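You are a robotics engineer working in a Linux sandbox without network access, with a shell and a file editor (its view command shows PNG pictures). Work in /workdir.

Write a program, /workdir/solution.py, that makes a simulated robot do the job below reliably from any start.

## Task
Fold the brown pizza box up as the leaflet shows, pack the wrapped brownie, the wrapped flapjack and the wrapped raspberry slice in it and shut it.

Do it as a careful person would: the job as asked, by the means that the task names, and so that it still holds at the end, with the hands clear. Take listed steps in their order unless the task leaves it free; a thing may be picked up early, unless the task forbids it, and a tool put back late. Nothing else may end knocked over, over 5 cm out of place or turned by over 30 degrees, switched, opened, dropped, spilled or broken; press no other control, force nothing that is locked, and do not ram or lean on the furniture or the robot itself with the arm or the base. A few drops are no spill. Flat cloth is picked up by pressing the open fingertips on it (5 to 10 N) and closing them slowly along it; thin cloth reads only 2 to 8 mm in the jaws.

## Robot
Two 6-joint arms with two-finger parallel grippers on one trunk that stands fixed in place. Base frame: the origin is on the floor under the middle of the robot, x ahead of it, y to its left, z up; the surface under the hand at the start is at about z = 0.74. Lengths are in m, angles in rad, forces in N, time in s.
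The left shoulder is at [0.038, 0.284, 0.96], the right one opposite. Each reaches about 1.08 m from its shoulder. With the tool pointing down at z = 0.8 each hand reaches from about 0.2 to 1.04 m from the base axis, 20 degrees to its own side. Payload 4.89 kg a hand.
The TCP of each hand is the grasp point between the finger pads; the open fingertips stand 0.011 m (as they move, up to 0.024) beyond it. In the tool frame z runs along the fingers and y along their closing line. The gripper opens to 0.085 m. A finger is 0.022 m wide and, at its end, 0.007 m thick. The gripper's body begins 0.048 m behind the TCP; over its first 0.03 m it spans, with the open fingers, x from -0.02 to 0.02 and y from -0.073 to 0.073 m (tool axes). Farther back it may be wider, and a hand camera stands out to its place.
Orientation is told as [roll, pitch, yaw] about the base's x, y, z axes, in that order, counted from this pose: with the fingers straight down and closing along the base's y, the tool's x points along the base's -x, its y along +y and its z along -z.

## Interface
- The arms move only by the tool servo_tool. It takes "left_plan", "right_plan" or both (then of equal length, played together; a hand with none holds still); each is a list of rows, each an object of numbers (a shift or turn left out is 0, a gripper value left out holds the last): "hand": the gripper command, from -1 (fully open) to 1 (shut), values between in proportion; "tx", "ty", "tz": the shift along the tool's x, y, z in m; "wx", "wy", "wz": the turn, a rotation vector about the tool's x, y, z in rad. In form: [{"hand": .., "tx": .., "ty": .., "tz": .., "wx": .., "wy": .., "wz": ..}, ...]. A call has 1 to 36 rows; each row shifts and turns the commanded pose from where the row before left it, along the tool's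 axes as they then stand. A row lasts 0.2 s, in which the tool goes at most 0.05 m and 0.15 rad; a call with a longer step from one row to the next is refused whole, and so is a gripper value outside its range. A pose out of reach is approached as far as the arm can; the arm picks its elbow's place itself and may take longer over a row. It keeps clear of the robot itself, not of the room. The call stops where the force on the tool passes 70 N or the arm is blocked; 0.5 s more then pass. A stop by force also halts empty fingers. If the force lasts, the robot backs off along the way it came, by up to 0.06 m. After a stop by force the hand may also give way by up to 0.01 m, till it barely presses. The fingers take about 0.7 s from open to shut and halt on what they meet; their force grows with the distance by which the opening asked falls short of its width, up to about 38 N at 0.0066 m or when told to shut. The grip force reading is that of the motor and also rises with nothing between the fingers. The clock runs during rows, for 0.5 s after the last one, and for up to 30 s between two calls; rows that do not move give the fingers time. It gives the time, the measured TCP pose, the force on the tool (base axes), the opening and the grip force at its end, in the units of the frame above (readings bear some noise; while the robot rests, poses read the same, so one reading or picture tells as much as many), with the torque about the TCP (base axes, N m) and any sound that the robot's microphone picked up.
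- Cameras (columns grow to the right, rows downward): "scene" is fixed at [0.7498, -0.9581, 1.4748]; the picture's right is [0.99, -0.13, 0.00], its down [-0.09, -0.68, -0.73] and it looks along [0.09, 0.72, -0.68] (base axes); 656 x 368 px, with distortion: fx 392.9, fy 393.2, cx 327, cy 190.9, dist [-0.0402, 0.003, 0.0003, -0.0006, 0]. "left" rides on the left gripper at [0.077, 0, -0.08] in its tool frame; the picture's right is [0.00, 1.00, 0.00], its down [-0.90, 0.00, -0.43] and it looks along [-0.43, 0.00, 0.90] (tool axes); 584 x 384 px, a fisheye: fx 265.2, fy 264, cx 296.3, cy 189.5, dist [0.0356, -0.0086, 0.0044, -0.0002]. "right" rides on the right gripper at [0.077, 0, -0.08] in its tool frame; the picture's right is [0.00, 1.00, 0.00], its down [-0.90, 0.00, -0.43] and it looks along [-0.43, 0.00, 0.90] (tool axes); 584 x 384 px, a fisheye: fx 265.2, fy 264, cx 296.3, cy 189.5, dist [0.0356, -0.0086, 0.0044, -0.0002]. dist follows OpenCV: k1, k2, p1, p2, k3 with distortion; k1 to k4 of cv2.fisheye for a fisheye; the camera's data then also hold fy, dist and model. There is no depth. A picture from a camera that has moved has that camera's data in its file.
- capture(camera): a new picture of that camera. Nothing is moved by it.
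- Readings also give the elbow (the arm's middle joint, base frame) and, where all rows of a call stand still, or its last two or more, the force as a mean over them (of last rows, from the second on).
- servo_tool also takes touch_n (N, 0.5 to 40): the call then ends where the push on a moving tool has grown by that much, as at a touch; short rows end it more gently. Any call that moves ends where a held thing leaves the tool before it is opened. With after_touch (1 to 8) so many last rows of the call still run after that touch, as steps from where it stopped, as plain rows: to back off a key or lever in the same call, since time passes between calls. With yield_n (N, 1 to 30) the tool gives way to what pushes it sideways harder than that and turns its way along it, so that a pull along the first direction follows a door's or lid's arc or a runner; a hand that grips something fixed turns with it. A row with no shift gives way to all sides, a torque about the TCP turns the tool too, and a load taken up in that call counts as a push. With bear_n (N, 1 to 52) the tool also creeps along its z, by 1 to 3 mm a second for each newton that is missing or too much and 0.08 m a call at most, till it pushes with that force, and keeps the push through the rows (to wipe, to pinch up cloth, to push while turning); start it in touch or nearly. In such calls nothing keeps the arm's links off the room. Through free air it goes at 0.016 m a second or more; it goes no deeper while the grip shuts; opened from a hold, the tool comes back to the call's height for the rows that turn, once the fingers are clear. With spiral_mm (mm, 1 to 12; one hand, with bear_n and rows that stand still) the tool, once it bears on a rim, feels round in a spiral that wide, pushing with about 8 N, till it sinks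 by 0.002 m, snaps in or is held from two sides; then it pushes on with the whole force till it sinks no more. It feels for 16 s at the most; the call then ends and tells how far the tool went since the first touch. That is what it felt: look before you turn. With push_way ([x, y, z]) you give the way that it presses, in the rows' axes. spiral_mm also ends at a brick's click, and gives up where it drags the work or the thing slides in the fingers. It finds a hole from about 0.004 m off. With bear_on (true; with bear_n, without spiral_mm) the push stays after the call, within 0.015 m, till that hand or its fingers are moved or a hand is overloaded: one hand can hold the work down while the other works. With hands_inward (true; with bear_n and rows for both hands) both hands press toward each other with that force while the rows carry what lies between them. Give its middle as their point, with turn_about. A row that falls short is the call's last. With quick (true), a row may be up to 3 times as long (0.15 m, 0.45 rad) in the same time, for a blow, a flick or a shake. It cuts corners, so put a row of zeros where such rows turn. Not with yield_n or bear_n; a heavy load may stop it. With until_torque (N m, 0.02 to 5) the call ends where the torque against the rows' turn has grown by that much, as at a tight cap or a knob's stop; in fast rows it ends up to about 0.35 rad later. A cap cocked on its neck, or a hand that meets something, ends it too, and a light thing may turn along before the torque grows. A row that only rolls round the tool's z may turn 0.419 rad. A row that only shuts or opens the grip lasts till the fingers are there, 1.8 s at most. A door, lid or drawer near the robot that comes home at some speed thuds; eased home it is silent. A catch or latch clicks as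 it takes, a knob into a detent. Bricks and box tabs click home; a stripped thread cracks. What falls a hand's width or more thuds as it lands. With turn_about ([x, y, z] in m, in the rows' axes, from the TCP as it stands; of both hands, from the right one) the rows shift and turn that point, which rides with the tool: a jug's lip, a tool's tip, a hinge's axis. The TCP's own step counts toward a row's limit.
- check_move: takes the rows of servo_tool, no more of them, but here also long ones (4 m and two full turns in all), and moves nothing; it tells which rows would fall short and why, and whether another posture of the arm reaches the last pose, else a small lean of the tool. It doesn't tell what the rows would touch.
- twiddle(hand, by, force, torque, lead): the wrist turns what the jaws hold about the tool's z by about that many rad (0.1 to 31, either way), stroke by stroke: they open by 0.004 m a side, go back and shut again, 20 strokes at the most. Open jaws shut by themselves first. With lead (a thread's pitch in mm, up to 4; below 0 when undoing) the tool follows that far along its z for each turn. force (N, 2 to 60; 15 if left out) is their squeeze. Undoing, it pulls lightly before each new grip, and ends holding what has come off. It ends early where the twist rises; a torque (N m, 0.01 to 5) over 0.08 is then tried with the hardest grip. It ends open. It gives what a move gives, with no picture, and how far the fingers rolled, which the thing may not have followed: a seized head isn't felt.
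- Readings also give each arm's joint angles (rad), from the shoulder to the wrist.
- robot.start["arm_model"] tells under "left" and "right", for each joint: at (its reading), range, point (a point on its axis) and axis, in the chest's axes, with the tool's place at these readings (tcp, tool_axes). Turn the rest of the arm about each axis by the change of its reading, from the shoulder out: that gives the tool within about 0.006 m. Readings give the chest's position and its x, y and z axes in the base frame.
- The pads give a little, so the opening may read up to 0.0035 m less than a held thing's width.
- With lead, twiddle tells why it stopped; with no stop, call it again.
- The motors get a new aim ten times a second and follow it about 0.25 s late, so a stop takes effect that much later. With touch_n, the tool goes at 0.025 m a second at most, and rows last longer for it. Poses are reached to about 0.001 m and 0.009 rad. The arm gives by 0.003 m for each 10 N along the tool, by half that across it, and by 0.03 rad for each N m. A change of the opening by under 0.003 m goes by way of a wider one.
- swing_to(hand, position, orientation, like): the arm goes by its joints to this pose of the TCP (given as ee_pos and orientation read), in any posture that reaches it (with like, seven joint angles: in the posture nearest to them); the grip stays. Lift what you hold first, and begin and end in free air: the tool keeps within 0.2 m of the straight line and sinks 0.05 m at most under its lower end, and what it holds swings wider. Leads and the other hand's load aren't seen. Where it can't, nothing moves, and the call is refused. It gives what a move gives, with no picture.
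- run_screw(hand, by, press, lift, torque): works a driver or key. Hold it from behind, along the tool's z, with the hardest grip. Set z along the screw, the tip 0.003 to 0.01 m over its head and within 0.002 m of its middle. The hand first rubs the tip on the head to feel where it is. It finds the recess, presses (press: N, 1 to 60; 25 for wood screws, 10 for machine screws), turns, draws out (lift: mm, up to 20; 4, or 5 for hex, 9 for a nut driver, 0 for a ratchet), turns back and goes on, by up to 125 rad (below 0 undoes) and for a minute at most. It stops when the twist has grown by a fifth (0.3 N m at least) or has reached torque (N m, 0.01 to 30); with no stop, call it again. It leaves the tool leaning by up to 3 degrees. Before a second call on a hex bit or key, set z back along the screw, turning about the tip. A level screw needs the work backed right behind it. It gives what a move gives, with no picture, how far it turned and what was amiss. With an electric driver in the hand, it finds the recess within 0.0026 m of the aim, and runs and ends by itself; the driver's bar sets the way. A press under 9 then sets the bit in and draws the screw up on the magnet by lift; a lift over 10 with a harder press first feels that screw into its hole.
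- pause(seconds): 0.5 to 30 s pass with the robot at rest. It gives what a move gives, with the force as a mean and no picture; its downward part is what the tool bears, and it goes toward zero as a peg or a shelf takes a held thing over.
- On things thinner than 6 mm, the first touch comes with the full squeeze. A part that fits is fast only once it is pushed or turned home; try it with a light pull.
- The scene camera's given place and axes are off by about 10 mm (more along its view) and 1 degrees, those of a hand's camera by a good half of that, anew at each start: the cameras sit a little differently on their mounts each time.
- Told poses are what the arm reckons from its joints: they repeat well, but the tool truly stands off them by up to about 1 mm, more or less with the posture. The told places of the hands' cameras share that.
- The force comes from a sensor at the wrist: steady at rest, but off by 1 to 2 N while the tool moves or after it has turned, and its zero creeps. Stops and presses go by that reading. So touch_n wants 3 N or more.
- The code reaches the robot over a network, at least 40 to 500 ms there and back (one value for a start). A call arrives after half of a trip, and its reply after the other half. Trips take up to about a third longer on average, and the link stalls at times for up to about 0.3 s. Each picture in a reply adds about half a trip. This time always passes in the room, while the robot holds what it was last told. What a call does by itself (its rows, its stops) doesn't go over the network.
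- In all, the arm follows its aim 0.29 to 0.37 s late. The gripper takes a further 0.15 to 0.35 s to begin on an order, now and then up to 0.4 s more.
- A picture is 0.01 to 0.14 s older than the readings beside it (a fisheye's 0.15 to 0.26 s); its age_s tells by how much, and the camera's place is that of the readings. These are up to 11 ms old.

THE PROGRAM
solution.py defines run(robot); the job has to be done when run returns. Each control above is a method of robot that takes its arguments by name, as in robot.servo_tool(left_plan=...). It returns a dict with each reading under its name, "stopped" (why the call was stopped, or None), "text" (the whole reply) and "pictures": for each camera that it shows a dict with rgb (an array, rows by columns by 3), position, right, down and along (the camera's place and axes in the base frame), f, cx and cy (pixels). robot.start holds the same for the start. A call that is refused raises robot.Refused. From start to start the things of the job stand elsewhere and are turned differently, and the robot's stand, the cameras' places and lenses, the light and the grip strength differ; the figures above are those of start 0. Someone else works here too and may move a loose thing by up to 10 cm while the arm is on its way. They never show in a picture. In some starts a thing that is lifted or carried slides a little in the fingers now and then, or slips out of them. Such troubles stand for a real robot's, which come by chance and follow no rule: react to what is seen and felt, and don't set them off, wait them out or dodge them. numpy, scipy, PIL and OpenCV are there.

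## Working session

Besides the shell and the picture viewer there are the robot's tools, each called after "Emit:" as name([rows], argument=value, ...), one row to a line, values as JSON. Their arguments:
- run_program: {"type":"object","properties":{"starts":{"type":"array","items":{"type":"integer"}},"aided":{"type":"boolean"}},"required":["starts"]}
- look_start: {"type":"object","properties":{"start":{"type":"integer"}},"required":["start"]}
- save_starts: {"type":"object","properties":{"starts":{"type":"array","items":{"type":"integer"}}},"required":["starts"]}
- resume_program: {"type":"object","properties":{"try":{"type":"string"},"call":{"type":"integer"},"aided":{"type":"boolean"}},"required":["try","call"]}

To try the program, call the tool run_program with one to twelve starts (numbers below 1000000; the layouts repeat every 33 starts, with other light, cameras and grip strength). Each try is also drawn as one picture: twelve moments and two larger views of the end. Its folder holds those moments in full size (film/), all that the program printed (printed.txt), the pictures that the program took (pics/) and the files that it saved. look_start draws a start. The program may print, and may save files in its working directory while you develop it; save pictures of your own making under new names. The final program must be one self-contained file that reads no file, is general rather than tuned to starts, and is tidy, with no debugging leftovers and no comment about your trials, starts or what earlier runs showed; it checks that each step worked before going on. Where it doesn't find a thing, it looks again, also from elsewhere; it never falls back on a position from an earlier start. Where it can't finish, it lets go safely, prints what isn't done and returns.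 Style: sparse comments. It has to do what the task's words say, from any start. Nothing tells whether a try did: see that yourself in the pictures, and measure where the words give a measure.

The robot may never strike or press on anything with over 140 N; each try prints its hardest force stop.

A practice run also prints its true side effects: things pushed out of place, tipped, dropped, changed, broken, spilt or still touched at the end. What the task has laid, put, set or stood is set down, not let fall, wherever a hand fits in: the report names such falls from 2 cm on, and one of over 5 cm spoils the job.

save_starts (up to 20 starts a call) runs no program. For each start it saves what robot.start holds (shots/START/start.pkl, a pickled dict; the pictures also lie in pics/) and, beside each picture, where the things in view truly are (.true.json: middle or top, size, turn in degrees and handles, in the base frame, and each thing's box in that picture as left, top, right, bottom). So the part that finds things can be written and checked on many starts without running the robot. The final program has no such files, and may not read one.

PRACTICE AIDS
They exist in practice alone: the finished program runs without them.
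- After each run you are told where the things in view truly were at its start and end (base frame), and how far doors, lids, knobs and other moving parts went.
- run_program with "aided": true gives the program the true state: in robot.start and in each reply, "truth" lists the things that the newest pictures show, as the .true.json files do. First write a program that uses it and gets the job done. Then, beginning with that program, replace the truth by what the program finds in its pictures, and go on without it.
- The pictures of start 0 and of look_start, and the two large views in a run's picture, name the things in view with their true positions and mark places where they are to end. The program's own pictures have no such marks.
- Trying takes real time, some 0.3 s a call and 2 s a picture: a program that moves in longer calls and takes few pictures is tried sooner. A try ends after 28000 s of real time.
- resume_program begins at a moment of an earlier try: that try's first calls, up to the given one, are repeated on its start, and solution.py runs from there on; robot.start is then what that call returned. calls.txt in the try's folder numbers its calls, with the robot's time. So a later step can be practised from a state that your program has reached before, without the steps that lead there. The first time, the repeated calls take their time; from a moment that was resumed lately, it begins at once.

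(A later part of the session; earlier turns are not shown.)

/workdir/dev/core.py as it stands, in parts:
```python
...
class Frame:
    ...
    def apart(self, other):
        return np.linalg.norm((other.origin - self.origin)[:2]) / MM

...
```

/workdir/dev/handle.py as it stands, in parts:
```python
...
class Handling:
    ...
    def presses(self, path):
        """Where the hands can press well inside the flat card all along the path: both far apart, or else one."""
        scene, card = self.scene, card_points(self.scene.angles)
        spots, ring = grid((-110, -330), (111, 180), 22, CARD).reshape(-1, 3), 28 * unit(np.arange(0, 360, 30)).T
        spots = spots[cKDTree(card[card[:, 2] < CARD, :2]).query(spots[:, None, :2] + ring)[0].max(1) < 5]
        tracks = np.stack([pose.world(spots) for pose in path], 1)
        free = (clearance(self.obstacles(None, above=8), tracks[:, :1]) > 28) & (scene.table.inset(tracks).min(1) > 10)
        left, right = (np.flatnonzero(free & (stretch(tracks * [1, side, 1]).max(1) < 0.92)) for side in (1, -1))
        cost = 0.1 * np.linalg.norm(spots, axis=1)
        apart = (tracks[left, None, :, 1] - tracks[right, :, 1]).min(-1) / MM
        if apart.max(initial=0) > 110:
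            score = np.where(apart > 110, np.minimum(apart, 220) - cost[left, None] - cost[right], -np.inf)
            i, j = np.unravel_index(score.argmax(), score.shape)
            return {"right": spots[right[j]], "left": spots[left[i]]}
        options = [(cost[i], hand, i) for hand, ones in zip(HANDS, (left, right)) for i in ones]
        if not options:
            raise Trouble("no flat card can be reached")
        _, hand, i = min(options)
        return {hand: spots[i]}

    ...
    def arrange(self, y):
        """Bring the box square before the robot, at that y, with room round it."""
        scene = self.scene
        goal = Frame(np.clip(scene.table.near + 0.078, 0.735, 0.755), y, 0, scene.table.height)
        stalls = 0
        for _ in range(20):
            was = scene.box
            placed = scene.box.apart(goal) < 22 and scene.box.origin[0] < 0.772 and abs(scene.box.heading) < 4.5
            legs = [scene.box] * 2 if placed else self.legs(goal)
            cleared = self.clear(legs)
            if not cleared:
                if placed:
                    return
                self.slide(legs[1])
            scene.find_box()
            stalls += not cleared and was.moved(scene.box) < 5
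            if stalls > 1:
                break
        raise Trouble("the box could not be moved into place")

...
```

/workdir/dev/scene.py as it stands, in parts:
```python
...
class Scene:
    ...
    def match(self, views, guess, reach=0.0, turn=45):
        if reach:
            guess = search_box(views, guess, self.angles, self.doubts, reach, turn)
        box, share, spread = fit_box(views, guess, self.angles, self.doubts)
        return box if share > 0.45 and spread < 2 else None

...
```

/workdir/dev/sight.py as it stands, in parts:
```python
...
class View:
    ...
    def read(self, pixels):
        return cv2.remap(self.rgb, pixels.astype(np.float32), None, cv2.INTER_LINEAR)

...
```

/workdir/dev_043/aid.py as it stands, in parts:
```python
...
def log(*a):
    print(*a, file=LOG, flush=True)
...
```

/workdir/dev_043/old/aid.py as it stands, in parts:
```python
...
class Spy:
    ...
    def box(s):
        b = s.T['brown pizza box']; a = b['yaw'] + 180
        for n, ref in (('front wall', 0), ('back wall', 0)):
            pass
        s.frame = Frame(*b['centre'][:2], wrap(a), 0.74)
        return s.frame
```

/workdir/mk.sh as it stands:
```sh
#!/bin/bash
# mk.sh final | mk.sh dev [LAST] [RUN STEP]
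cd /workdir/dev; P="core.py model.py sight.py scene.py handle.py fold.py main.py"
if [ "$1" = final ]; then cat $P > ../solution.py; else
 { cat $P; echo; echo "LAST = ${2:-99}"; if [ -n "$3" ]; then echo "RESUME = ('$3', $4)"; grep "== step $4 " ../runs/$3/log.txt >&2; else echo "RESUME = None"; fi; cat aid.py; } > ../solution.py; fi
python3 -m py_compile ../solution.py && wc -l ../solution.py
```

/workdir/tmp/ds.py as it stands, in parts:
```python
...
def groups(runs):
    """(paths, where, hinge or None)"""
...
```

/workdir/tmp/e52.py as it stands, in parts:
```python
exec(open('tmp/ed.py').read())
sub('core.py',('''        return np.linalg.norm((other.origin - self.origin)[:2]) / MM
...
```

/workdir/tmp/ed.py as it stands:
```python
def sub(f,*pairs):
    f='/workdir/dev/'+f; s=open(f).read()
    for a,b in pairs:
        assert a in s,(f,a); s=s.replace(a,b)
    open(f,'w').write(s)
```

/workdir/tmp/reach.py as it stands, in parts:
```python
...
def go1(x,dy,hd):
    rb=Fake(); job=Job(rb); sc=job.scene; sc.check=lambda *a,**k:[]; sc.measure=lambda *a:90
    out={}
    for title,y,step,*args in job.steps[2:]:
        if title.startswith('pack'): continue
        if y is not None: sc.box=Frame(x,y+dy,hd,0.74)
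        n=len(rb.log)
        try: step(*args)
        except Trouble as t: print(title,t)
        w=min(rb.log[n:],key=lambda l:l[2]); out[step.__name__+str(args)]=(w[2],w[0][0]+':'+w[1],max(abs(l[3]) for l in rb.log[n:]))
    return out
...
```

```bash
cd /workdir; for s in 71 37; do echo "-- $s"; grep -E "slide.together|^!! Could|slide.lower" runs/047_start$s/log.txt | sed -E 's/stop [0-9]+.*//; s/arrange.slide.//; s/ w0//g; s/F\([^)]*\) ?//g' | awk '/lower/{printf "%s ", $4; next} {print $1, $4,$5,$6,$7}' | head -16; done; grep -m1 "  table" runs/047_start71/log.txt | cut -c1-150
```

```text
-- 71
R(-22.3,-198.0,4.7) L(-0.2,21.5,5.4) #78 L(-33.4,43.7,18.1) R(-110.8,-162.4,20.2) box=(738,-68,742)9/t0 
R(-22.1,-198.8,4.9) L(0.6,21.6,5.6) #104 L(-2.6,23.1,19.2) R(-59.0,-190.5,20.3) box=(735,-68,741)8/t0 
R(-21.7,-198.5,4.9) L(-0.1,21.6,5.5) #128 L(-0.3,21.3,19.9) R(-55.1,-191.0,20.2) box=(735,-68,742)8/t0 
!! fold the sides up
R(-21.8,-198.6,5.0) L(0.1,22.4,5.5) #166 L(0.5,24.9,18.2) R(-55.4,-189.8,20.1) box=(735,-67,741)8/t0 
R(-21.5,-198.2,4.9) L(0.9,23.0,5.5) #193 L(-0.2,21.8,19.2) R(-54.2,-192.6,19.6) box=(735,-68,742)8/t0 
!! fold the sides up
R(-22.2,-198.8,5.0) L(1.2,21.7,5.6) #228 L(-0.5,22.6,18.6) R(-54.1,-192.4,19.4)  
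R(-22.0,-198.7,5.0) L(-0.5,22.3,5.4) #255 L(-0.2,23.2,20.0) R(-54.2,-191.3,20.5) box=(735,-67,741)8/t0 
!! fold the sides up
R(-23.0,-198.1,5.0) L(-1.0,22.4,5.5) #291 L(-0.3,21.9,18.8) R(-54.2,-192.6,19.5) box=(735,-68,741)8/t0 
R(-21.5,-198.0,5.0) L(0.7,21.7,5.5) #317 L(-0.4,21.9,19.6) R(-54.0,-192.3,20.6) box=(735,-68,742)8/t0 
!! fold the sides up
R(-22.0,-198.5,5.0) L(-0.1,22.9,5.3) #358 L(-0.5,22.1,20.3) R(-53.7,-192.8,20.2)  
R(-21.1,-197.9,5.0) L(0.4,22.5,5.5) #383 L(0.2,22.0,19.0) R(-51.9,-193.1,19.8) box=(735,-68,742)8/t0 
!! fold the sides up
-- 37
R(-43.7,-155.0,5.2) L(23.2,65.7,5.7) #87 L(39.0,141.3,18.6) R(-87.9,-50.0,19.2) box=(765,-132,742)17/t0 
R(-20.9,-109.9,5.0) L(22.5,109.9,5.6) #112 L(46.6,179.2,19.8) R(-66.1,-14.8,19.5) box=(740,-70,742)5/t0 
R(-22.2,-197.9,5.0) L(-0.2,22.5,5.6) #137 L(-2.4,25.2,18.7) R(-48.9,-191.6,20.3) box=(739,-69,742)5/t0 
R(-22.4,-198.3,5.0) L(0.5,22.5,5.7) #163 L(-2.2,24.4,19.3) R(-46.5,-193.4,20.8) box=(737,-69,741)5/t0 
!! fold the sides up
R(-21.6,-198.6,5.2) L(-0.4,21.5,5.5) #200 L(0.4,25.4,19.0) R(-43.8,-193.5,20.1) box=(737,-68,741)4/t0 
R(-21.6,-197.2,5.1) L(-1.0,22.9,5.7) #258 L(-5.2,22.5,19.4) R(-49.5,-194.2,20.1) box=(738,-68,741)4/t0 
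R(-22.5,-198.1,5.1) L(0.4,22.2,5.5) #447 L(-5.8,103.7,21.1) R(-46.2,-114.6,19.2) box=(738,-13,742)2/t0 
   table {'height': np.float64(0.7406000963998715), 'near': np.float64(0.5780000000000001), 'end': np.float64(0.5500000000000003)} [array([-0.102, -1.
```

```bash
cd /workdir && grep -B16 "front stands" runs/047_start142/log.txt | cut -c1-150 | grep -vE "look|settle"
```

```text
#306 564s front.pry.travel L(0.9,167.6,73.8) F(0,0,-0) w85
   fit n2 (750.0,-75.6)-1.7 q0.89 s0.18 err [-0.  -0.6] 0.3
#310 569s front.pry.lower L(0.7,167.8,6.3) F(0,0,1) w85
#311 570s front.pry L(1.0,160.6,2.5) F(-1,11,5) w86
#312 571s front.pry L(1.2,160.2,2.3) F(-0,18,4) w86
#313 574s front.pry L(1.7,141.6,40.6) F(-2,15,11) w86 box=(750,-76,741)-2/t0 IW=38 WT=12
#314 580s front L(0.7,37.9,65.7) F(0,0,-0) w85 box=(751,-76,741)-2/t0 FW=4 WT=0 IW=48
#316 584s front L(0.6,105.5,107.6) F(0,-0,0) w85
#317 588s confirm.watch.travel L(1.0,199.2,189.2) F(-3,-2,-1) w85
#318 589s confirm.watch.travel L(-0.0,199.9,189.5) F(-3,-2,-2) w85
   fit n2 (751.1,-76.5)-1.8 q0.86 s0.36 err [ 0.1 -0.5] 0.2
   angle front 0.0 true 3.7
!! Could not fold the front wall up yet: the front stands at only 0 degrees.
```

```bash
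cd /workdir && tail -32 runs/043_start3/solution.py; cat runs/043_start3/printed.txt | cut -c1-150; for r in runs/047*; do grep -E "slide.together|slide.lower" $r/log.txt | sed -E 's/stop [0-9]+.*//; s/arrange.slide.//; s/ w0//g; s/F\([^)]*\) ?//g' > tmp/sl_${r##*start}.txt; done
```

```text
                miss = np.linalg.norm(self.pose(hand)[0] - goal)
                if 0.0008 < miss < 0.006:
                    self.aim[hand] = self.pose(hand)[0], self.aim[hand][1]
                    self.follow(hand, [pose])
                if np.linalg.norm(self.pose(hand)[0] - goal) < 0.002:
                    return
            elif np.linalg.norm(self.force(hand)) > 15:
                break
            back = self.relief()
            self.settle(hand)
        raise Trouble(f"the {hand} hand did not get to {np.round(goal, 3)}")

def run(robot):
    arms = Arms(robot); T = {}
    def box():
        r = robot.capture(camera='scene')
        t = [t for t in r['truth'] if t['name'] == 'brown pizza box'] or [t for t in robot.capture(camera='right')['truth'] if t['name'] == 'brown pizza box']
        return Frame(*t[0]['centre'][:2], wrap(t[0]['yaw'] + 180), 0.74)
    sgn = -1
    for gap, lean, depth, step, cam in [(0, 15, 5, .005, 270), (0, 15, 13, .005, 270), (0, 0, 5, .005, 270), (0, 0, 13, .005, 270), (OPEN, 15, 5, .005, 270), (OPEN, 15, 13, .005, 270),
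                                   (OPEN, 0, 5, .005, 270), (OPEN, 0, 13, .005, 270), (0, 15, 13, .015, 270), (0, 15, 13, .015, 270), (0, 15, 20, .01, 270), (0, 15, 20, .01, 270), (OPEN, 15, 13, .01, 180), (OPEN, 15, 13, .01, 180)]:
        b = box(); f = Frame(*b.origin[:2], 0, 0.74)
        pose = lambda y, z: f.pose((0, y, z), cam, (0, -lean) if cam == 270 else (-lean, 0), gap)
        arms.travel('right', pose(0, 20), 0.8)
        low = arms.lower('right', pose(0, 0), 5) - depth
        arms.follow('right', [pose(0, low)] * 3); F0 = arms.force('right')
        arms.follow('right', [pose(sgn * 100, low)], step=step); F = arms.force('right')
        arms.bearing.add('right'); st = None
        if not arms.shift('right', UP * 0.04): st = arms.reply['stopped']
        arms.rise('right', 0.83); c = box()
        print(gap, lean, depth, step, cam, 'F0', F0.round(), 'F', F.round(), 'moved', ((c.origin - b.origin) * 1000).round()[:2], round(c.heading - b.heading), st)
        sgn = -sgn
0 15 5 0.005 270 F0 [-3.  0.  9.] F [-0.  4. 11.] moved [  4. -68.] 0 None
0 15 13 0.005 270 F0 [-10.  -1.  26.] F [ -2. -10.  25.] moved [ 9. 74.] 1 None
0 0 5 0.005 270 F0 [-3. -0.  9.] F [-0.  4.  9.] moved [  4. -65.] 0 None
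0 0 13 0.005 270 F0 [-8. -3. 25.] F [-2. -9. 23.] moved [ 8. 69.] 1 None
85.2 15 5 0.005 270 F0 [-0.  2. 10.] F [-0.  3.  9.] moved [  2. -85.] 1 None
85.2 15 13 0.005 270 F0 [-5.  0. 24.] F [-0. -6. 18.] moved [ 2. 82.] 0 None
85.2 0 5 0.005 270 F0 [-4. -1. 10.] F [-0.  3.  7.] moved [  3. -79.] 1 stopped in row 1 (right hand): the held thing left the tool; the commanded pos
85.2 0 13 0.005 270 F0 [-9. -1. 25.] F [-2. -7. 16.] moved [ 8. 81.] 0 None
0 15 13 0.015 270 F0 [-9.  0. 24.] F [ 0.  8. 22.] moved [  3. -74.] -1 None
0 15 13 0.015 270 F0 [-7. -0. 25.] F [ -1. -10.  23.] moved [ 7. 76.] 0 None
0 15 20 0.01 270 F0 [-11.  -2.  38.] F [-2. -2.  5.] moved [ 3. -9.] -1 None
0 15 20 0.01 270 F0 [-12.  -2.  38.] F [-2. -0.  5.] moved [ 6. 33.] 0 None
85.2 15 13 0.01 180 F0 [-3. -2. 21.] F [-0.  7. 20.] moved [ -2. -70.] 0 None
85.2 15 13 0.01 180 F0 [-6. -2. 22.] F [ 1. -8. 19.] moved [ 2. 74.] -1 None
```

```bash
cd /workdir && cat > tmp/slip.py <<'E'
import re,glob,sys,numpy as np
def W(b,p):
    a=np.radians(b[2]); return np.array(b[:2])+np.array([[np.cos(a),-np.sin(a)],[np.sin(a),np.cos(a)]])@p
rows=[]
for r in sorted(sum((glob.glob('/workdir/runs/'+a) for a in sys.argv[1:]),[])):
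    fit=None;st={};pend=None
    for l in open(r+'/log.txt'):
        m=re.match(r'   fit n\d \(([-\d.]+),([-\d.]+)\)([-\d.]+) q([\d.]+)',l)
        if m and float(m[4])>.45:
            fit=tuple(map(float,m.groups()[:3]))
            if pend:
                b0,s,e=pend; pend=None
                for h in s:
                    f=W(b0,e[h])-W(b0,s[h]); c=W(fit,s[h])-W(b0,s[h]); L=np.linalg.norm(f)
                    rows.append((L,L-c@f/L,h,r.split('start')[1],*np.round(s[h]).astype(int).tolist(),round(np.degrees(np.arctan2(f[1],f[0])))))
        for m in re.finditer(r'([LR])\(([-\d.]+),([-\d.]+),',l):
            p=np.array([float(m[2]),float(m[3])])
            if 'slide.lower' in l: st[m[1]]=p
            elif 'slide.together' in l:
                if not pend: pend=(fit,st,{}); st={}
                pend[2][m[1]]=p
rows.sort()
import itertools
for lo,hi in ((8,30),(30,50),(50,75),(75,95),(95,200)):
    for h in 'LR':
        print(lo,hi,h,' '.join('%d/%d%s'%(x[1],x[0],'L' if x[5]<-150 else '') for x in rows if lo<=x[0]<hi and x[2]==h and not (x[3]=='71' and x[0]<36))[:330])
E
python3 tmp/slip.py '047*' '045*' '044_start[012]'
```

```text
8 30 L 4/9 4/12 4/17 14/19 7/19
8 30 R 4/12L 5/21L 23/22L 14/24L 22/24L 1/25 3/25 26/27L 22/28L 15/29L
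30 50 L 9/30 4/32 6/33 7/39 14/46
30 50 R 4/30 15/34L 16/35L 33/37L 17/48L
50 75 L 18/50 19/50 21/59 27/67 23/69 18/72 11/73
50 75 R 9/50L 20/64L 29/70L 32/71L 29/72L 19/73L 31/73L
75 95 L 23/75 19/77 18/78 19/78 17/79 24/79 25/81 17/81 24/82 12/83 19/83 19/83 14/84 25/84 15/89 39/91 20/92 17/93 25/93 15/94 14/94 20/94
75 95 R 18/78L 17/78L 24/79L 20/79L 27/80L 18/83L 20/84L 19/84L 15/86 29/86L 16/88 27/88L 29/88L 19/90L 13/92 21/94L
95 200 L 17/96 44/97 25/103 25/105L 32/108 40/108 38/110 35/111 39/112 19/113 38/113 28/115 34/116 36/118 22/118 34/121 34/122 26/124 39/127 42/127
95 200 R 19/95L 46/95L 16/97 23/98 19/98L 23/104 30/104L 27/105 31/105 20/106 28/107 31/107 19/109 35/112L 24/112 34/113L 40/114L 35/115 30/117L 41/119L 25/120 36/121 39/122 33/122L 41/123 40/128
```

```bash
cd /workdir && cat > tmp/e53.py <<'E'
exec(open('tmp/ed.py').read())
sub('handle.py',
('''        left, right = (np.flatnonzero(free &''','''        free &= np.linalg.norm(tracks[:, -1] - tracks[:, 0], axis=1) < 0.14
        left, right = (np.flatnonzero(free &'''),
('np.minimum(apart, 220)','np.minimum(apart, 460)'),
('''        stalls = 0
        for _ in range(20):
            was = scene.box
            placed = scene.box.apart(goal) < 22 and scene.box.origin[0] < 0.772 and abs(scene.box.heading) < 4.5
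            legs = [scene.box] * 2 if placed else self.legs(goal)
''','''        stalls = 0
        for rounds in range(20):
            was, askew = scene.box, 4 if rounds and not stalls else 6.5
            placed = was.apart(goal) < 22 and was.origin[0] < 0.772 and abs(was.heading) < askew
            legs = [was] * 2 if placed else self.legs(goal)
'''),
('if stalls > 1:','if stalls > 2:'))
E
python3 tmp/e53.py && sed -i 's/sc.check=lambda \*a,\*\*k:\[\]/sc.check=lambda *a,**k:dict(left=0,right=0); sc.look=lambda *a:[0]/; s/sc.measure=lambda \*a:90/sc.measure=lambda *a:90/; s/3\.5/6.5/g' tmp/reach.py && python3 tmp/reach.py 0.76 && python3 tmp/arr.py && ./mk.sh dev 3
```

```text
side[-1]          94 worst    73 j7   93 l:side.watch.rise
side[1]           27 worst    15 j7   93 r:side.bend.pry
ear[-1, -1]      122 worst   101 j7   93 l:ear.hold
ear[1, -1]        65 worst    44 j7   93 r:ear
ear[-1, 1]       122 worst   101 j7   93 l:ear.watch
ear[1, 1]         22 worst    -2 j7   83 l:ear
front[]           33 worst     7 j7   86 l:front.nudge_side
roll[]            78 worst    69 j7   93 r:roll.thumb
wing[-1]          24 worst     9 j7  105 l:wing.hold
wing[1]           24 worst     9 j7  105 l:wing.hold
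flap[]            50 worst    32 j7  105 l:flap.hold.rise
lift[]            36 worst     2 j7  116 r:lift
crease[]          34 worst    -0 j7  122 r:crease
shut[]            69 worst    55 j7  108 l:shut.tuck
[((0, 1), 9), ((0, 2), 34), ((0, 3), 26), ((0, 4), 6), ((1, 1), 1), ((1, 2), 6), ((1, 3), 11), ((1, 4), 8), ((1, 5), 13), ((1, 6), 9), ((1, 7), 5), ((1, 8), 8), ((1, 9), 7), ((1, 10), 6), ((1, 11), 1)] -16.70069305224653
1487 ../solution.py
```

```bash
cd /workdir && cat > tmp/e54.py <<'E'
exec(open('tmp/ed.py').read())
sub('handle.py',
('''            was, askew = scene.box, 4 if rounds and not stalls else 6.5
            placed = was.apart(goal) < 22 and was.origin[0] < 0.772 and abs(was.heading) < askew
''','''            was, askew = scene.box, abs(scene.box.heading)
            placed = (was.apart(goal) < 22 and was.origin[0] + 0.0025 * askew < 0.778
                      and askew < (4 if rounds and not stalls else 6.5))
'''),('.max(1) < 0.92)','.max(1) < 0.895)'))
E
python3 tmp/e54.py && python3 tmp/arr.py && ./mk.sh dev 3
```

```text
[((0, 1), 9), ((0, 2), 34), ((0, 3), 26), ((0, 4), 6), ((1, 1), 1), ((1, 2), 6), ((1, 3), 11), ((1, 4), 8), ((1, 5), 13), ((1, 6), 9), ((1, 7), 5), ((1, 8), 8), ((1, 9), 7), ((1, 10), 6), ((1, 11), 1)] -3.4469199131297312
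1488 ../solution.py
```

Emit:
run_program(starts=[71,37,41], aided=true)

```text
start 71: the program ran to its end; ended at 248 s after 143 calls; force stops 0; side effects: none; picture: runs/048_start71/film.png
truly, at the start (base frame, m): brown pizza box middle [0.769, -0.077, 0.741], turned -166.0 degrees; wrapped brownie middle [0.647, 0.213, 0.751], turned 63.0 degrees; brown pizza box inside top [0.769, -0.079, 0.743], turned -166.0 degrees; wrapped flapjack middle [0.819, 0.32, 0.751], turned 121.0 degrees; wrapped raspberry slice middle [0.975, 0.304, 0.751], turned -144.0 degrees; brown pizza box right side middle [0.655, -0.105, 0.741], turned to 0.0 degrees (shut 90.0, open 0.0); brown pizza box right front ear middle [0.626, 0.014, 0.741], turned to -0.0 degrees (shut 90.0, open 0.0); brown pizza box right back ear middle [0.684, -0.223, 0.741], turned to 0.0 degrees (shut 90.0, open 0.0); brown pizza box front wall middle [0.74, 0.042, 0.741], turned to -0.0 degrees (shut 90.0, open 0.0); brown pizza box wall top middle [0.733, 0.07, 0.741], turned to -0.0 degrees (shut 90.0, open 0.0); brown pizza box inner wall middle [0.726, 0.097, 0.741], turned to 0.0 degrees (shut 90.0, open 0.0); brown pizza box back wall middle [0.798, -0.196, 0.741], turned to -0.0 degrees (shut 90.0, open 0.0); brown pizza box right lid wing middle [0.722, -0.338, 0.741], turned to 0.0 degrees (shut 90.0, open 0.0)
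truly, at the end (base frame, m): brown pizza box middle [0.741, -0.067, 0.741], turned -178.0 degrees; wrapped brownie middle [0.633, 0.461, 0.751], turned -90.0 degrees; brown pizza box inside top [0.741, -0.068, 0.743], turned -178.0 degrees; wrapped flapjack middle [0.819, 0.32, 0.751], turned 121.0 degrees; wrapped raspberry slice middle [0.975, 0.304, 0.751], turned -144.0 degrees; brown pizza box right lid wing middle [0.642, -0.313, 0.742], turned to 0.1 degrees (shut 90.0, open 0.0); brown pizza box right back ear middle [0.648, -0.191, 0.767], turned to -5.8 degrees (shut 90.0, open 0.0); brown pizza box lid middle [0.749, -0.306, 0.742], turned to -0.0 degrees (shut 90.0, open 0.0); brown pizza box lid flap middle [0.753, -0.418, 0.742], turned to 0.1 degrees (shut 90.0, open 0.0); brown pizza box back wall middle [0.745, -0.189, 0.742], turned to 0.0 degrees (shut 90.0, open 0.0); brown pizza box right side middle [0.647, -0.07, 0.767], turned to 84.6 degrees (shut 90.0, open 0.0); brown pizza box right front ear middle [0.64, 0.052, 0.767], turned to -5.8 degrees (shut 90.0, open 0.0); brown pizza box inner wall middle [0.735, 0.113, 0.742], turned to 0.1 degrees (shut 90.0, open 0.0)
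truly, parts that move: brown pizza box right side turns from 90 (shut) to 0 (open) degrees: 0 at the start, 0 to 142.3 on the way, 84.6 at the end; brown pizza box right front ear turns from 90 (shut) to 0 (open) degrees: -0 at the start, -17.2 to -0 on the way, -5.8 at the end; brown pizza box right back ear turns from 90 (shut) to 0 (open) degrees: 0 at the start, -17.2 to 0 on the way, -5.8 at the end; brown pizza box front wall turns from 90 (shut) to 0 (open) degrees: -0 at the start, -0 to 0.1 on the way, 0.1 at the end; brown pizza box wall top turns from 90 (shut) to 0 (open) degrees: -0 at the start, -0.1 to -0 on the way, -0.1 at the end; brown pizza box inner wall turns from 90 (shut) to 0 (open) degrees: 0 at the start, 0 to 0.1 on the way, 0.1 at the end; brown pizza box back wall turns from 90 (shut) to 0 (open) degrees: -0 at the start, -0 to 0.1 on the way, 0 at the end; brown pizza box right lid wing turns from 90 (shut) to 0 (open) degrees: 0 at the start, 0 to 0.1 on the way, 0.1 at the end
Not done: fold the sides up, turn the ears in, fold the front wall up, lock the inner wall, fold the wings up, fold the flap up, pack the brownie, pack the flapjack, pack the raspberry slice, raise the lid, bend the lid over, shut the lid.

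start 37: the program ran to its end; ended at 283 s after 159 calls; force stops 0; side effects: none; picture: runs/048_start37/film.png
truly, at the start (base frame, m): brown pizza box middle [0.799, -0.187, 0.741], turned -153.0 degrees; wrapped brownie middle [0.727, 0.225, 0.751], turned 31.0 degrees; brown pizza box inside top [0.8, -0.189, 0.743], turned -153.0 degrees; wrapped flapjack middle [0.77, 0.094, 0.751], turned 5.0 degrees; wrapped raspberry slice middle [0.873, 0.124, 0.751], turned -97.0 degrees; brown pizza box right side middle [0.695, -0.241, 0.741], turned to 0.0 degrees (shut 90.0, open 0.0); brown pizza box inner wall middle [0.717, -0.027, 0.741], turned to 0.0 degrees (shut 90.0, open 0.0); brown pizza box right back ear middle [0.751, -0.349, 0.741], turned to 0.0 degrees (shut 90.0, open 0.0); brown pizza box wall top middle [0.73, -0.053, 0.741], turned to -0.0 degrees (shut 90.0, open 0.0); brown pizza box right front ear middle [0.639, -0.132, 0.741], turned to -0.0 degrees (shut 90.0, open 0.0); brown pizza box front wall middle [0.743, -0.078, 0.741], turned to -0.0 degrees (shut 90.0, open 0.0); brown pizza box left front ear middle [0.847, -0.025, 0.741], turned to -0.0 degrees (shut 90.0, open 0.0); brown pizza box right lid wing middle [0.816, -0.452, 0.741], turned to 0.0 degrees (shut 90.0, open 0.0); brown pizza box back wall middle [0.856, -0.296, 0.741], turned to -0.0 degrees (shut 90.0, open 0.0)
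truly, at the end (base frame, m): brown pizza box middle [0.741, -0.072, 0.741], turned -178.0 degrees; wrapped brownie middle [0.727, 0.225, 0.751], turned 31.0 degrees; brown pizza box inside top [0.741, -0.074, 0.743], turned -178.0 degrees; wrapped flapjack middle [0.632, 0.361, 0.751], turned -90.0 degrees; wrapped raspberry slice middle [0.712, 0.359, 0.751], turned 90.0 degrees; brown pizza box right lid wing middle [0.643, -0.319, 0.742], turned to 0.1 degrees (shut 90.0, open 0.0); brown pizza box right back ear middle [0.651, -0.197, 0.767], turned to -0.8 degrees (shut 90.0, open 0.0); brown pizza box lid middle [0.75, -0.311, 0.742], turned to -0.0 degrees (shut 90.0, open 0.0); brown pizza box lid flap middle [0.754, -0.423, 0.742], turned to 0.1 degrees (shut 90.0, open 0.0); brown pizza box back wall middle [0.745, -0.194, 0.742], turned to 0.0 degrees (shut 90.0, open 0.0); brown pizza box right side middle [0.646, -0.075, 0.767], turned to 83.9 degrees (shut 90.0, open 0.0); brown pizza box right front ear middle [0.641, 0.047, 0.767], turned to -0.8 degrees (shut 90.0, open 0.0); brown pizza box inner wall middle [0.734, 0.108, 0.742], turned to 0.0 degrees (shut 90.0, open 0.0)
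truly, parts that move: brown pizza box right side turns from 90 (shut) to 0 (open) degrees: 0 at the start, 0 to 141.1 on the way, 83.9 at the end; brown pizza box inner wall turns from 90 (shut) to 0 (open) degrees: 0 at the start, 0 to 0 on the way, 0 at the end; brown pizza box right back ear turns from 90 (shut) to 0 (open) degrees: 0 at the start, -13.4 to 0 on the way, -0.8 at the end; brown pizza box wall top turns from 90 (shut) to 0 (open) degrees: -0 at the start, -0 to -0 on the way, -0 at the end; brown pizza box right front ear turns from 90 (shut) to 0 (open) degrees: -0 at the start, -13.4 to -0 on the way, -0.8 at the end; brown pizza box front wall turns from 90 (shut) to 0 (open) degrees: -0 at the start, -0 to 0.1 on the way, 0.1 at the end; brown pizza box left front ear turns from 90 (shut) to 0 (open) degrees: -0 at the start, -0 to -0 on the way, 0 at the end; brown pizza box right lid wing turns from 90 (shut) to 0 (open) degrees: 0 at the start, 0 to 0.1 on the way, 0.1 at the end
Not done: fold the sides up, turn the ears in, fold the front wall up, lock the inner wall, fold the wings up, fold the flap up, pack the brownie, pack the flapjack, pack the raspberry slice, raise the lid, bend the lid over, shut the lid.

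start 41: the program ran to its end; ended at 613 s after 359 calls; force stops 0; side effects: none; picture: runs/048_start41/film.png
truly, at the start (base frame, m): brown pizza box middle [0.788, -0.231, 0.741], turned 5.0 degrees; wrapped brownie middle [0.686, 0.27, 0.751], turned -85.0 degrees; brown pizza box inside top [0.788, -0.229, 0.743], turned 5.0 degrees; wrapped flapjack middle [0.935, 0.048, 0.751], turned 71.0 degrees; wrapped raspberry slice middle [0.903, 0.209, 0.751], turned 96.0 degrees; brown pizza box left side middle [0.672, -0.241, 0.741], turned to 0.0 degrees (shut 90.0, open 0.0); brown pizza box left back ear middle [0.661, -0.12, 0.741], turned to 0.0 degrees (shut 90.0, open 0.0); brown pizza box left front ear middle [0.683, -0.363, 0.741], turned to -0.0 degrees (shut 90.0, open 0.0); brown pizza box back wall middle [0.777, -0.109, 0.741], turned to -0.0 degrees (shut 90.0, open 0.0); brown pizza box left lid wing middle [0.659, 0.001, 0.741], turned to 0.0 degrees (shut 90.0, open 0.0); brown pizza box front wall middle [0.8, -0.352, 0.741], turned to -0.0 degrees (shut 90.0, open 0.0); brown pizza box wall top middle [0.802, -0.381, 0.741], turned to -0.0 degrees (shut 90.0, open 0.0); brown pizza box lid middle [0.766, 0.008, 0.741], turned to 0.0 degrees (shut 90.0, open 0.0); brown pizza box inner wall middle [0.805, -0.409, 0.741], turned to 0.0 degrees (shut 90.0, open 0.0); brown pizza box lid flap middle [0.756, 0.12, 0.741], turned to 0.0 degrees (shut 90.0, open 0.0); brown pizza box right side middle [0.905, -0.22, 0.741], turned to 0.0 degrees (shut 90.0, open 0.0)
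truly, at the end (base frame, m): brown pizza box middle [0.752, -0.068, 0.741], turned 178.0 degrees; wrapped brownie middle [0.63, 0.363, 0.751], turned -89.0 degrees; brown pizza box inside top [0.752, -0.07, 0.743], turned 178.0 degrees; wrapped flapjack middle [0.75, 0.321, 0.751], turned 0.0 degrees; wrapped raspberry slice middle [0.749, 0.401, 0.751], turned -180.0 degrees; brown pizza box right lid wing middle [0.635, -0.306, 0.742], turned to 0.2 degrees (shut 90.0, open 0.0); brown pizza box right back ear middle [0.65, -0.185, 0.767], turned to -8.1 degrees (shut 90.0, open 0.0); brown pizza box lid flap middle [0.738, -0.419, 0.742], turned to 0.1 degrees (shut 90.0, open 0.0); brown pizza box lid middle [0.742, -0.307, 0.742], turned to -0.1 degrees (shut 90.0, open 0.0); brown pizza box back wall middle [0.747, -0.19, 0.742], turned to 0.0 degrees (shut 90.0, open 0.0); brown pizza box right side middle [0.659, -0.064, 0.767], turned to 85.3 degrees (shut 90.0, open 0.0); brown pizza box right front ear middle [0.659, 0.058, 0.767], turned to -8.1 degrees (shut 90.0, open 0.0); brown pizza box left lid wing middle [0.849, -0.315, 0.742], turned to 0.1 degrees (shut 90.0, open 0.0)
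truly, parts that move: brown pizza box left side turns from 90 (shut) to 0 (open) degrees: 0 at the start, 0 to 0.1 on the way, 0.1 at the end; brown pizza box left back ear turns from 90 (shut) to 0 (open) degrees: 0 at the start, 0 to 0.6 on the way, 0.1 at the end; brown pizza box left front ear turns from 90 (shut) to 0 (open) degrees: -0 at the start, -0 to 0.2 on the way, 0.2 at the end; brown pizza box back wall turns from 90 (shut) to 0 (open) degrees: -0 at the start, -0 to 0.1 on the way, 0 at the end; brown pizza box left lid wing turns from 90 (shut) to 0 (open) degrees: 0 at the start, 0 to 0.2 on the way, 0.1 at the end; brown pizza box front wall turns from 90 (shut) to 0 (open) degrees: -0 at the start, -0 to 0.1 on the way, 0.1 at the end; brown pizza box wall top turns from 90 (shut) to 0 (open) degrees: -0 at the start, -0.1 to 0.7 on the way, -0.1 at the end; brown pizza box lid turns from 90 (shut) to 0 (open) degrees: 0 at the start, -0.1 to 0 on the way, -0.1 at the end
Not done: fold the sides up, turn the ears in, fold the front wall up, lock the inner wall, fold the wings up, fold the flap up, pack the brownie, pack the flapjack, pack the raspberry slice, raise the lid, bend the lid over, shut the lid.
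```

```bash
cd /workdir; cat > tmp/jump.py <<'E'
import re,glob,sys,numpy as np
for r in sorted(sum((glob.glob('/workdir/runs/'+a) for a in sys.argv[1:]),[])):
    P={}; recent=[]
    for l in open(r+'/log.txt'):
        if not l.startswith('#'): continue
        w=l.split(); recent=(recent+[w[2]])[-14:]
        for m in re.finditer(r'(box|brow|flap|rasp)=\((-?\d+),(-?\d+),(\d+)\)',l):
            p=np.array([int(m[2]),int(m[3])])
            if m[1] in P and np.linalg.norm(p-P[m[1]])>15:
                own=('together',) if m[1]=='box' else ('carry','draw','set_down','together')
                if not any(k in x for k in own for x in recent): print(r[14:],w[0],w[2],m[1],P[m[1]],p)
            P[m[1]]=p
E
python3 tmp/jump.py '04[0-8]*/' 2>&1 | head -20; grep -h "left the tool" runs/047*/log.txt | awk '{print $3}' | sort | uniq -c
```

```text
040_start12/ #273 arrange.slide.bear box [747 -68] [740  -2]
040_start32/ #268 arrange.slide.bear box [750 -66] [739  -4]
040_start6/ #257 arrange.slide.bear box [777 -70] [755  -4]
040_start7/ #95 arrange.slide.bear box [751 -94] [740 -62]
040_start7/ #277 arrange.slide.bear box [749 -67] [739  -5]
040_start8/ #86 arrange.slide.bear box [ 760 -232] [ 699 -233]
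040_start8/ #104 arrange.slide.bear box [ 698 -233] [ 683 -243]
042_start14/ #387 pack.pick.travel brow [678 310] [663 227]
Traceback (most recent call last):
  File "/workdir/tmp/jump.py", line 4, in <module>
    for l in open(r+'/log.txt'):
             ~~~~^^^^^^^^^^^^^^
FileNotFoundError: [Errno 2] No such file or directory: '/workdir/runs/043_start3//log.txt'
     11 roll
      1 roll.rise.shift
      6 roll.thumb
      1 shut.tuck
      1 shut.tuck.clamp
      8 shut.tuck.shift
```

```bash
cd /workdir && ls && cat mk.sh && wc -l dev/*.py
```

```text
__pycache__
build.sh
dev
dev_039
dev_043
geo.py
last.sh
mk.sh
mont.py
ov.py
pics
runs
shots
sol_046.py
solution.py
start0
tmp
#!/bin/bash
# mk.sh final | mk.sh dev [LAST] [RUN STEP]
cd /workdir/dev; P="core.py model.py sight.py scene.py handle.py fold.py main.py"
if [ "$1" = final ]; then cat $P > ../solution.py; else
 { cat $P; echo; echo "LAST = ${2:-99}"; if [ -n "$3" ]; then echo "RESUME = ('$3', $4)"; grep "== step $4 " ../runs/$3/log.txt >&2; else echo "RESUME = None"; fi; cat aid.py; } > ../solution.py; fi
python3 -m py_compile ../solution.py && wc -l ../solution.py
   94 dev/aid.py
  248 dev/core.py
  292 dev/fold.py
  284 dev/handle.py
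   68 dev/main.py
  130 dev/model.py
  145 dev/scene.py
  224 dev/sight.py
 1485 total
```

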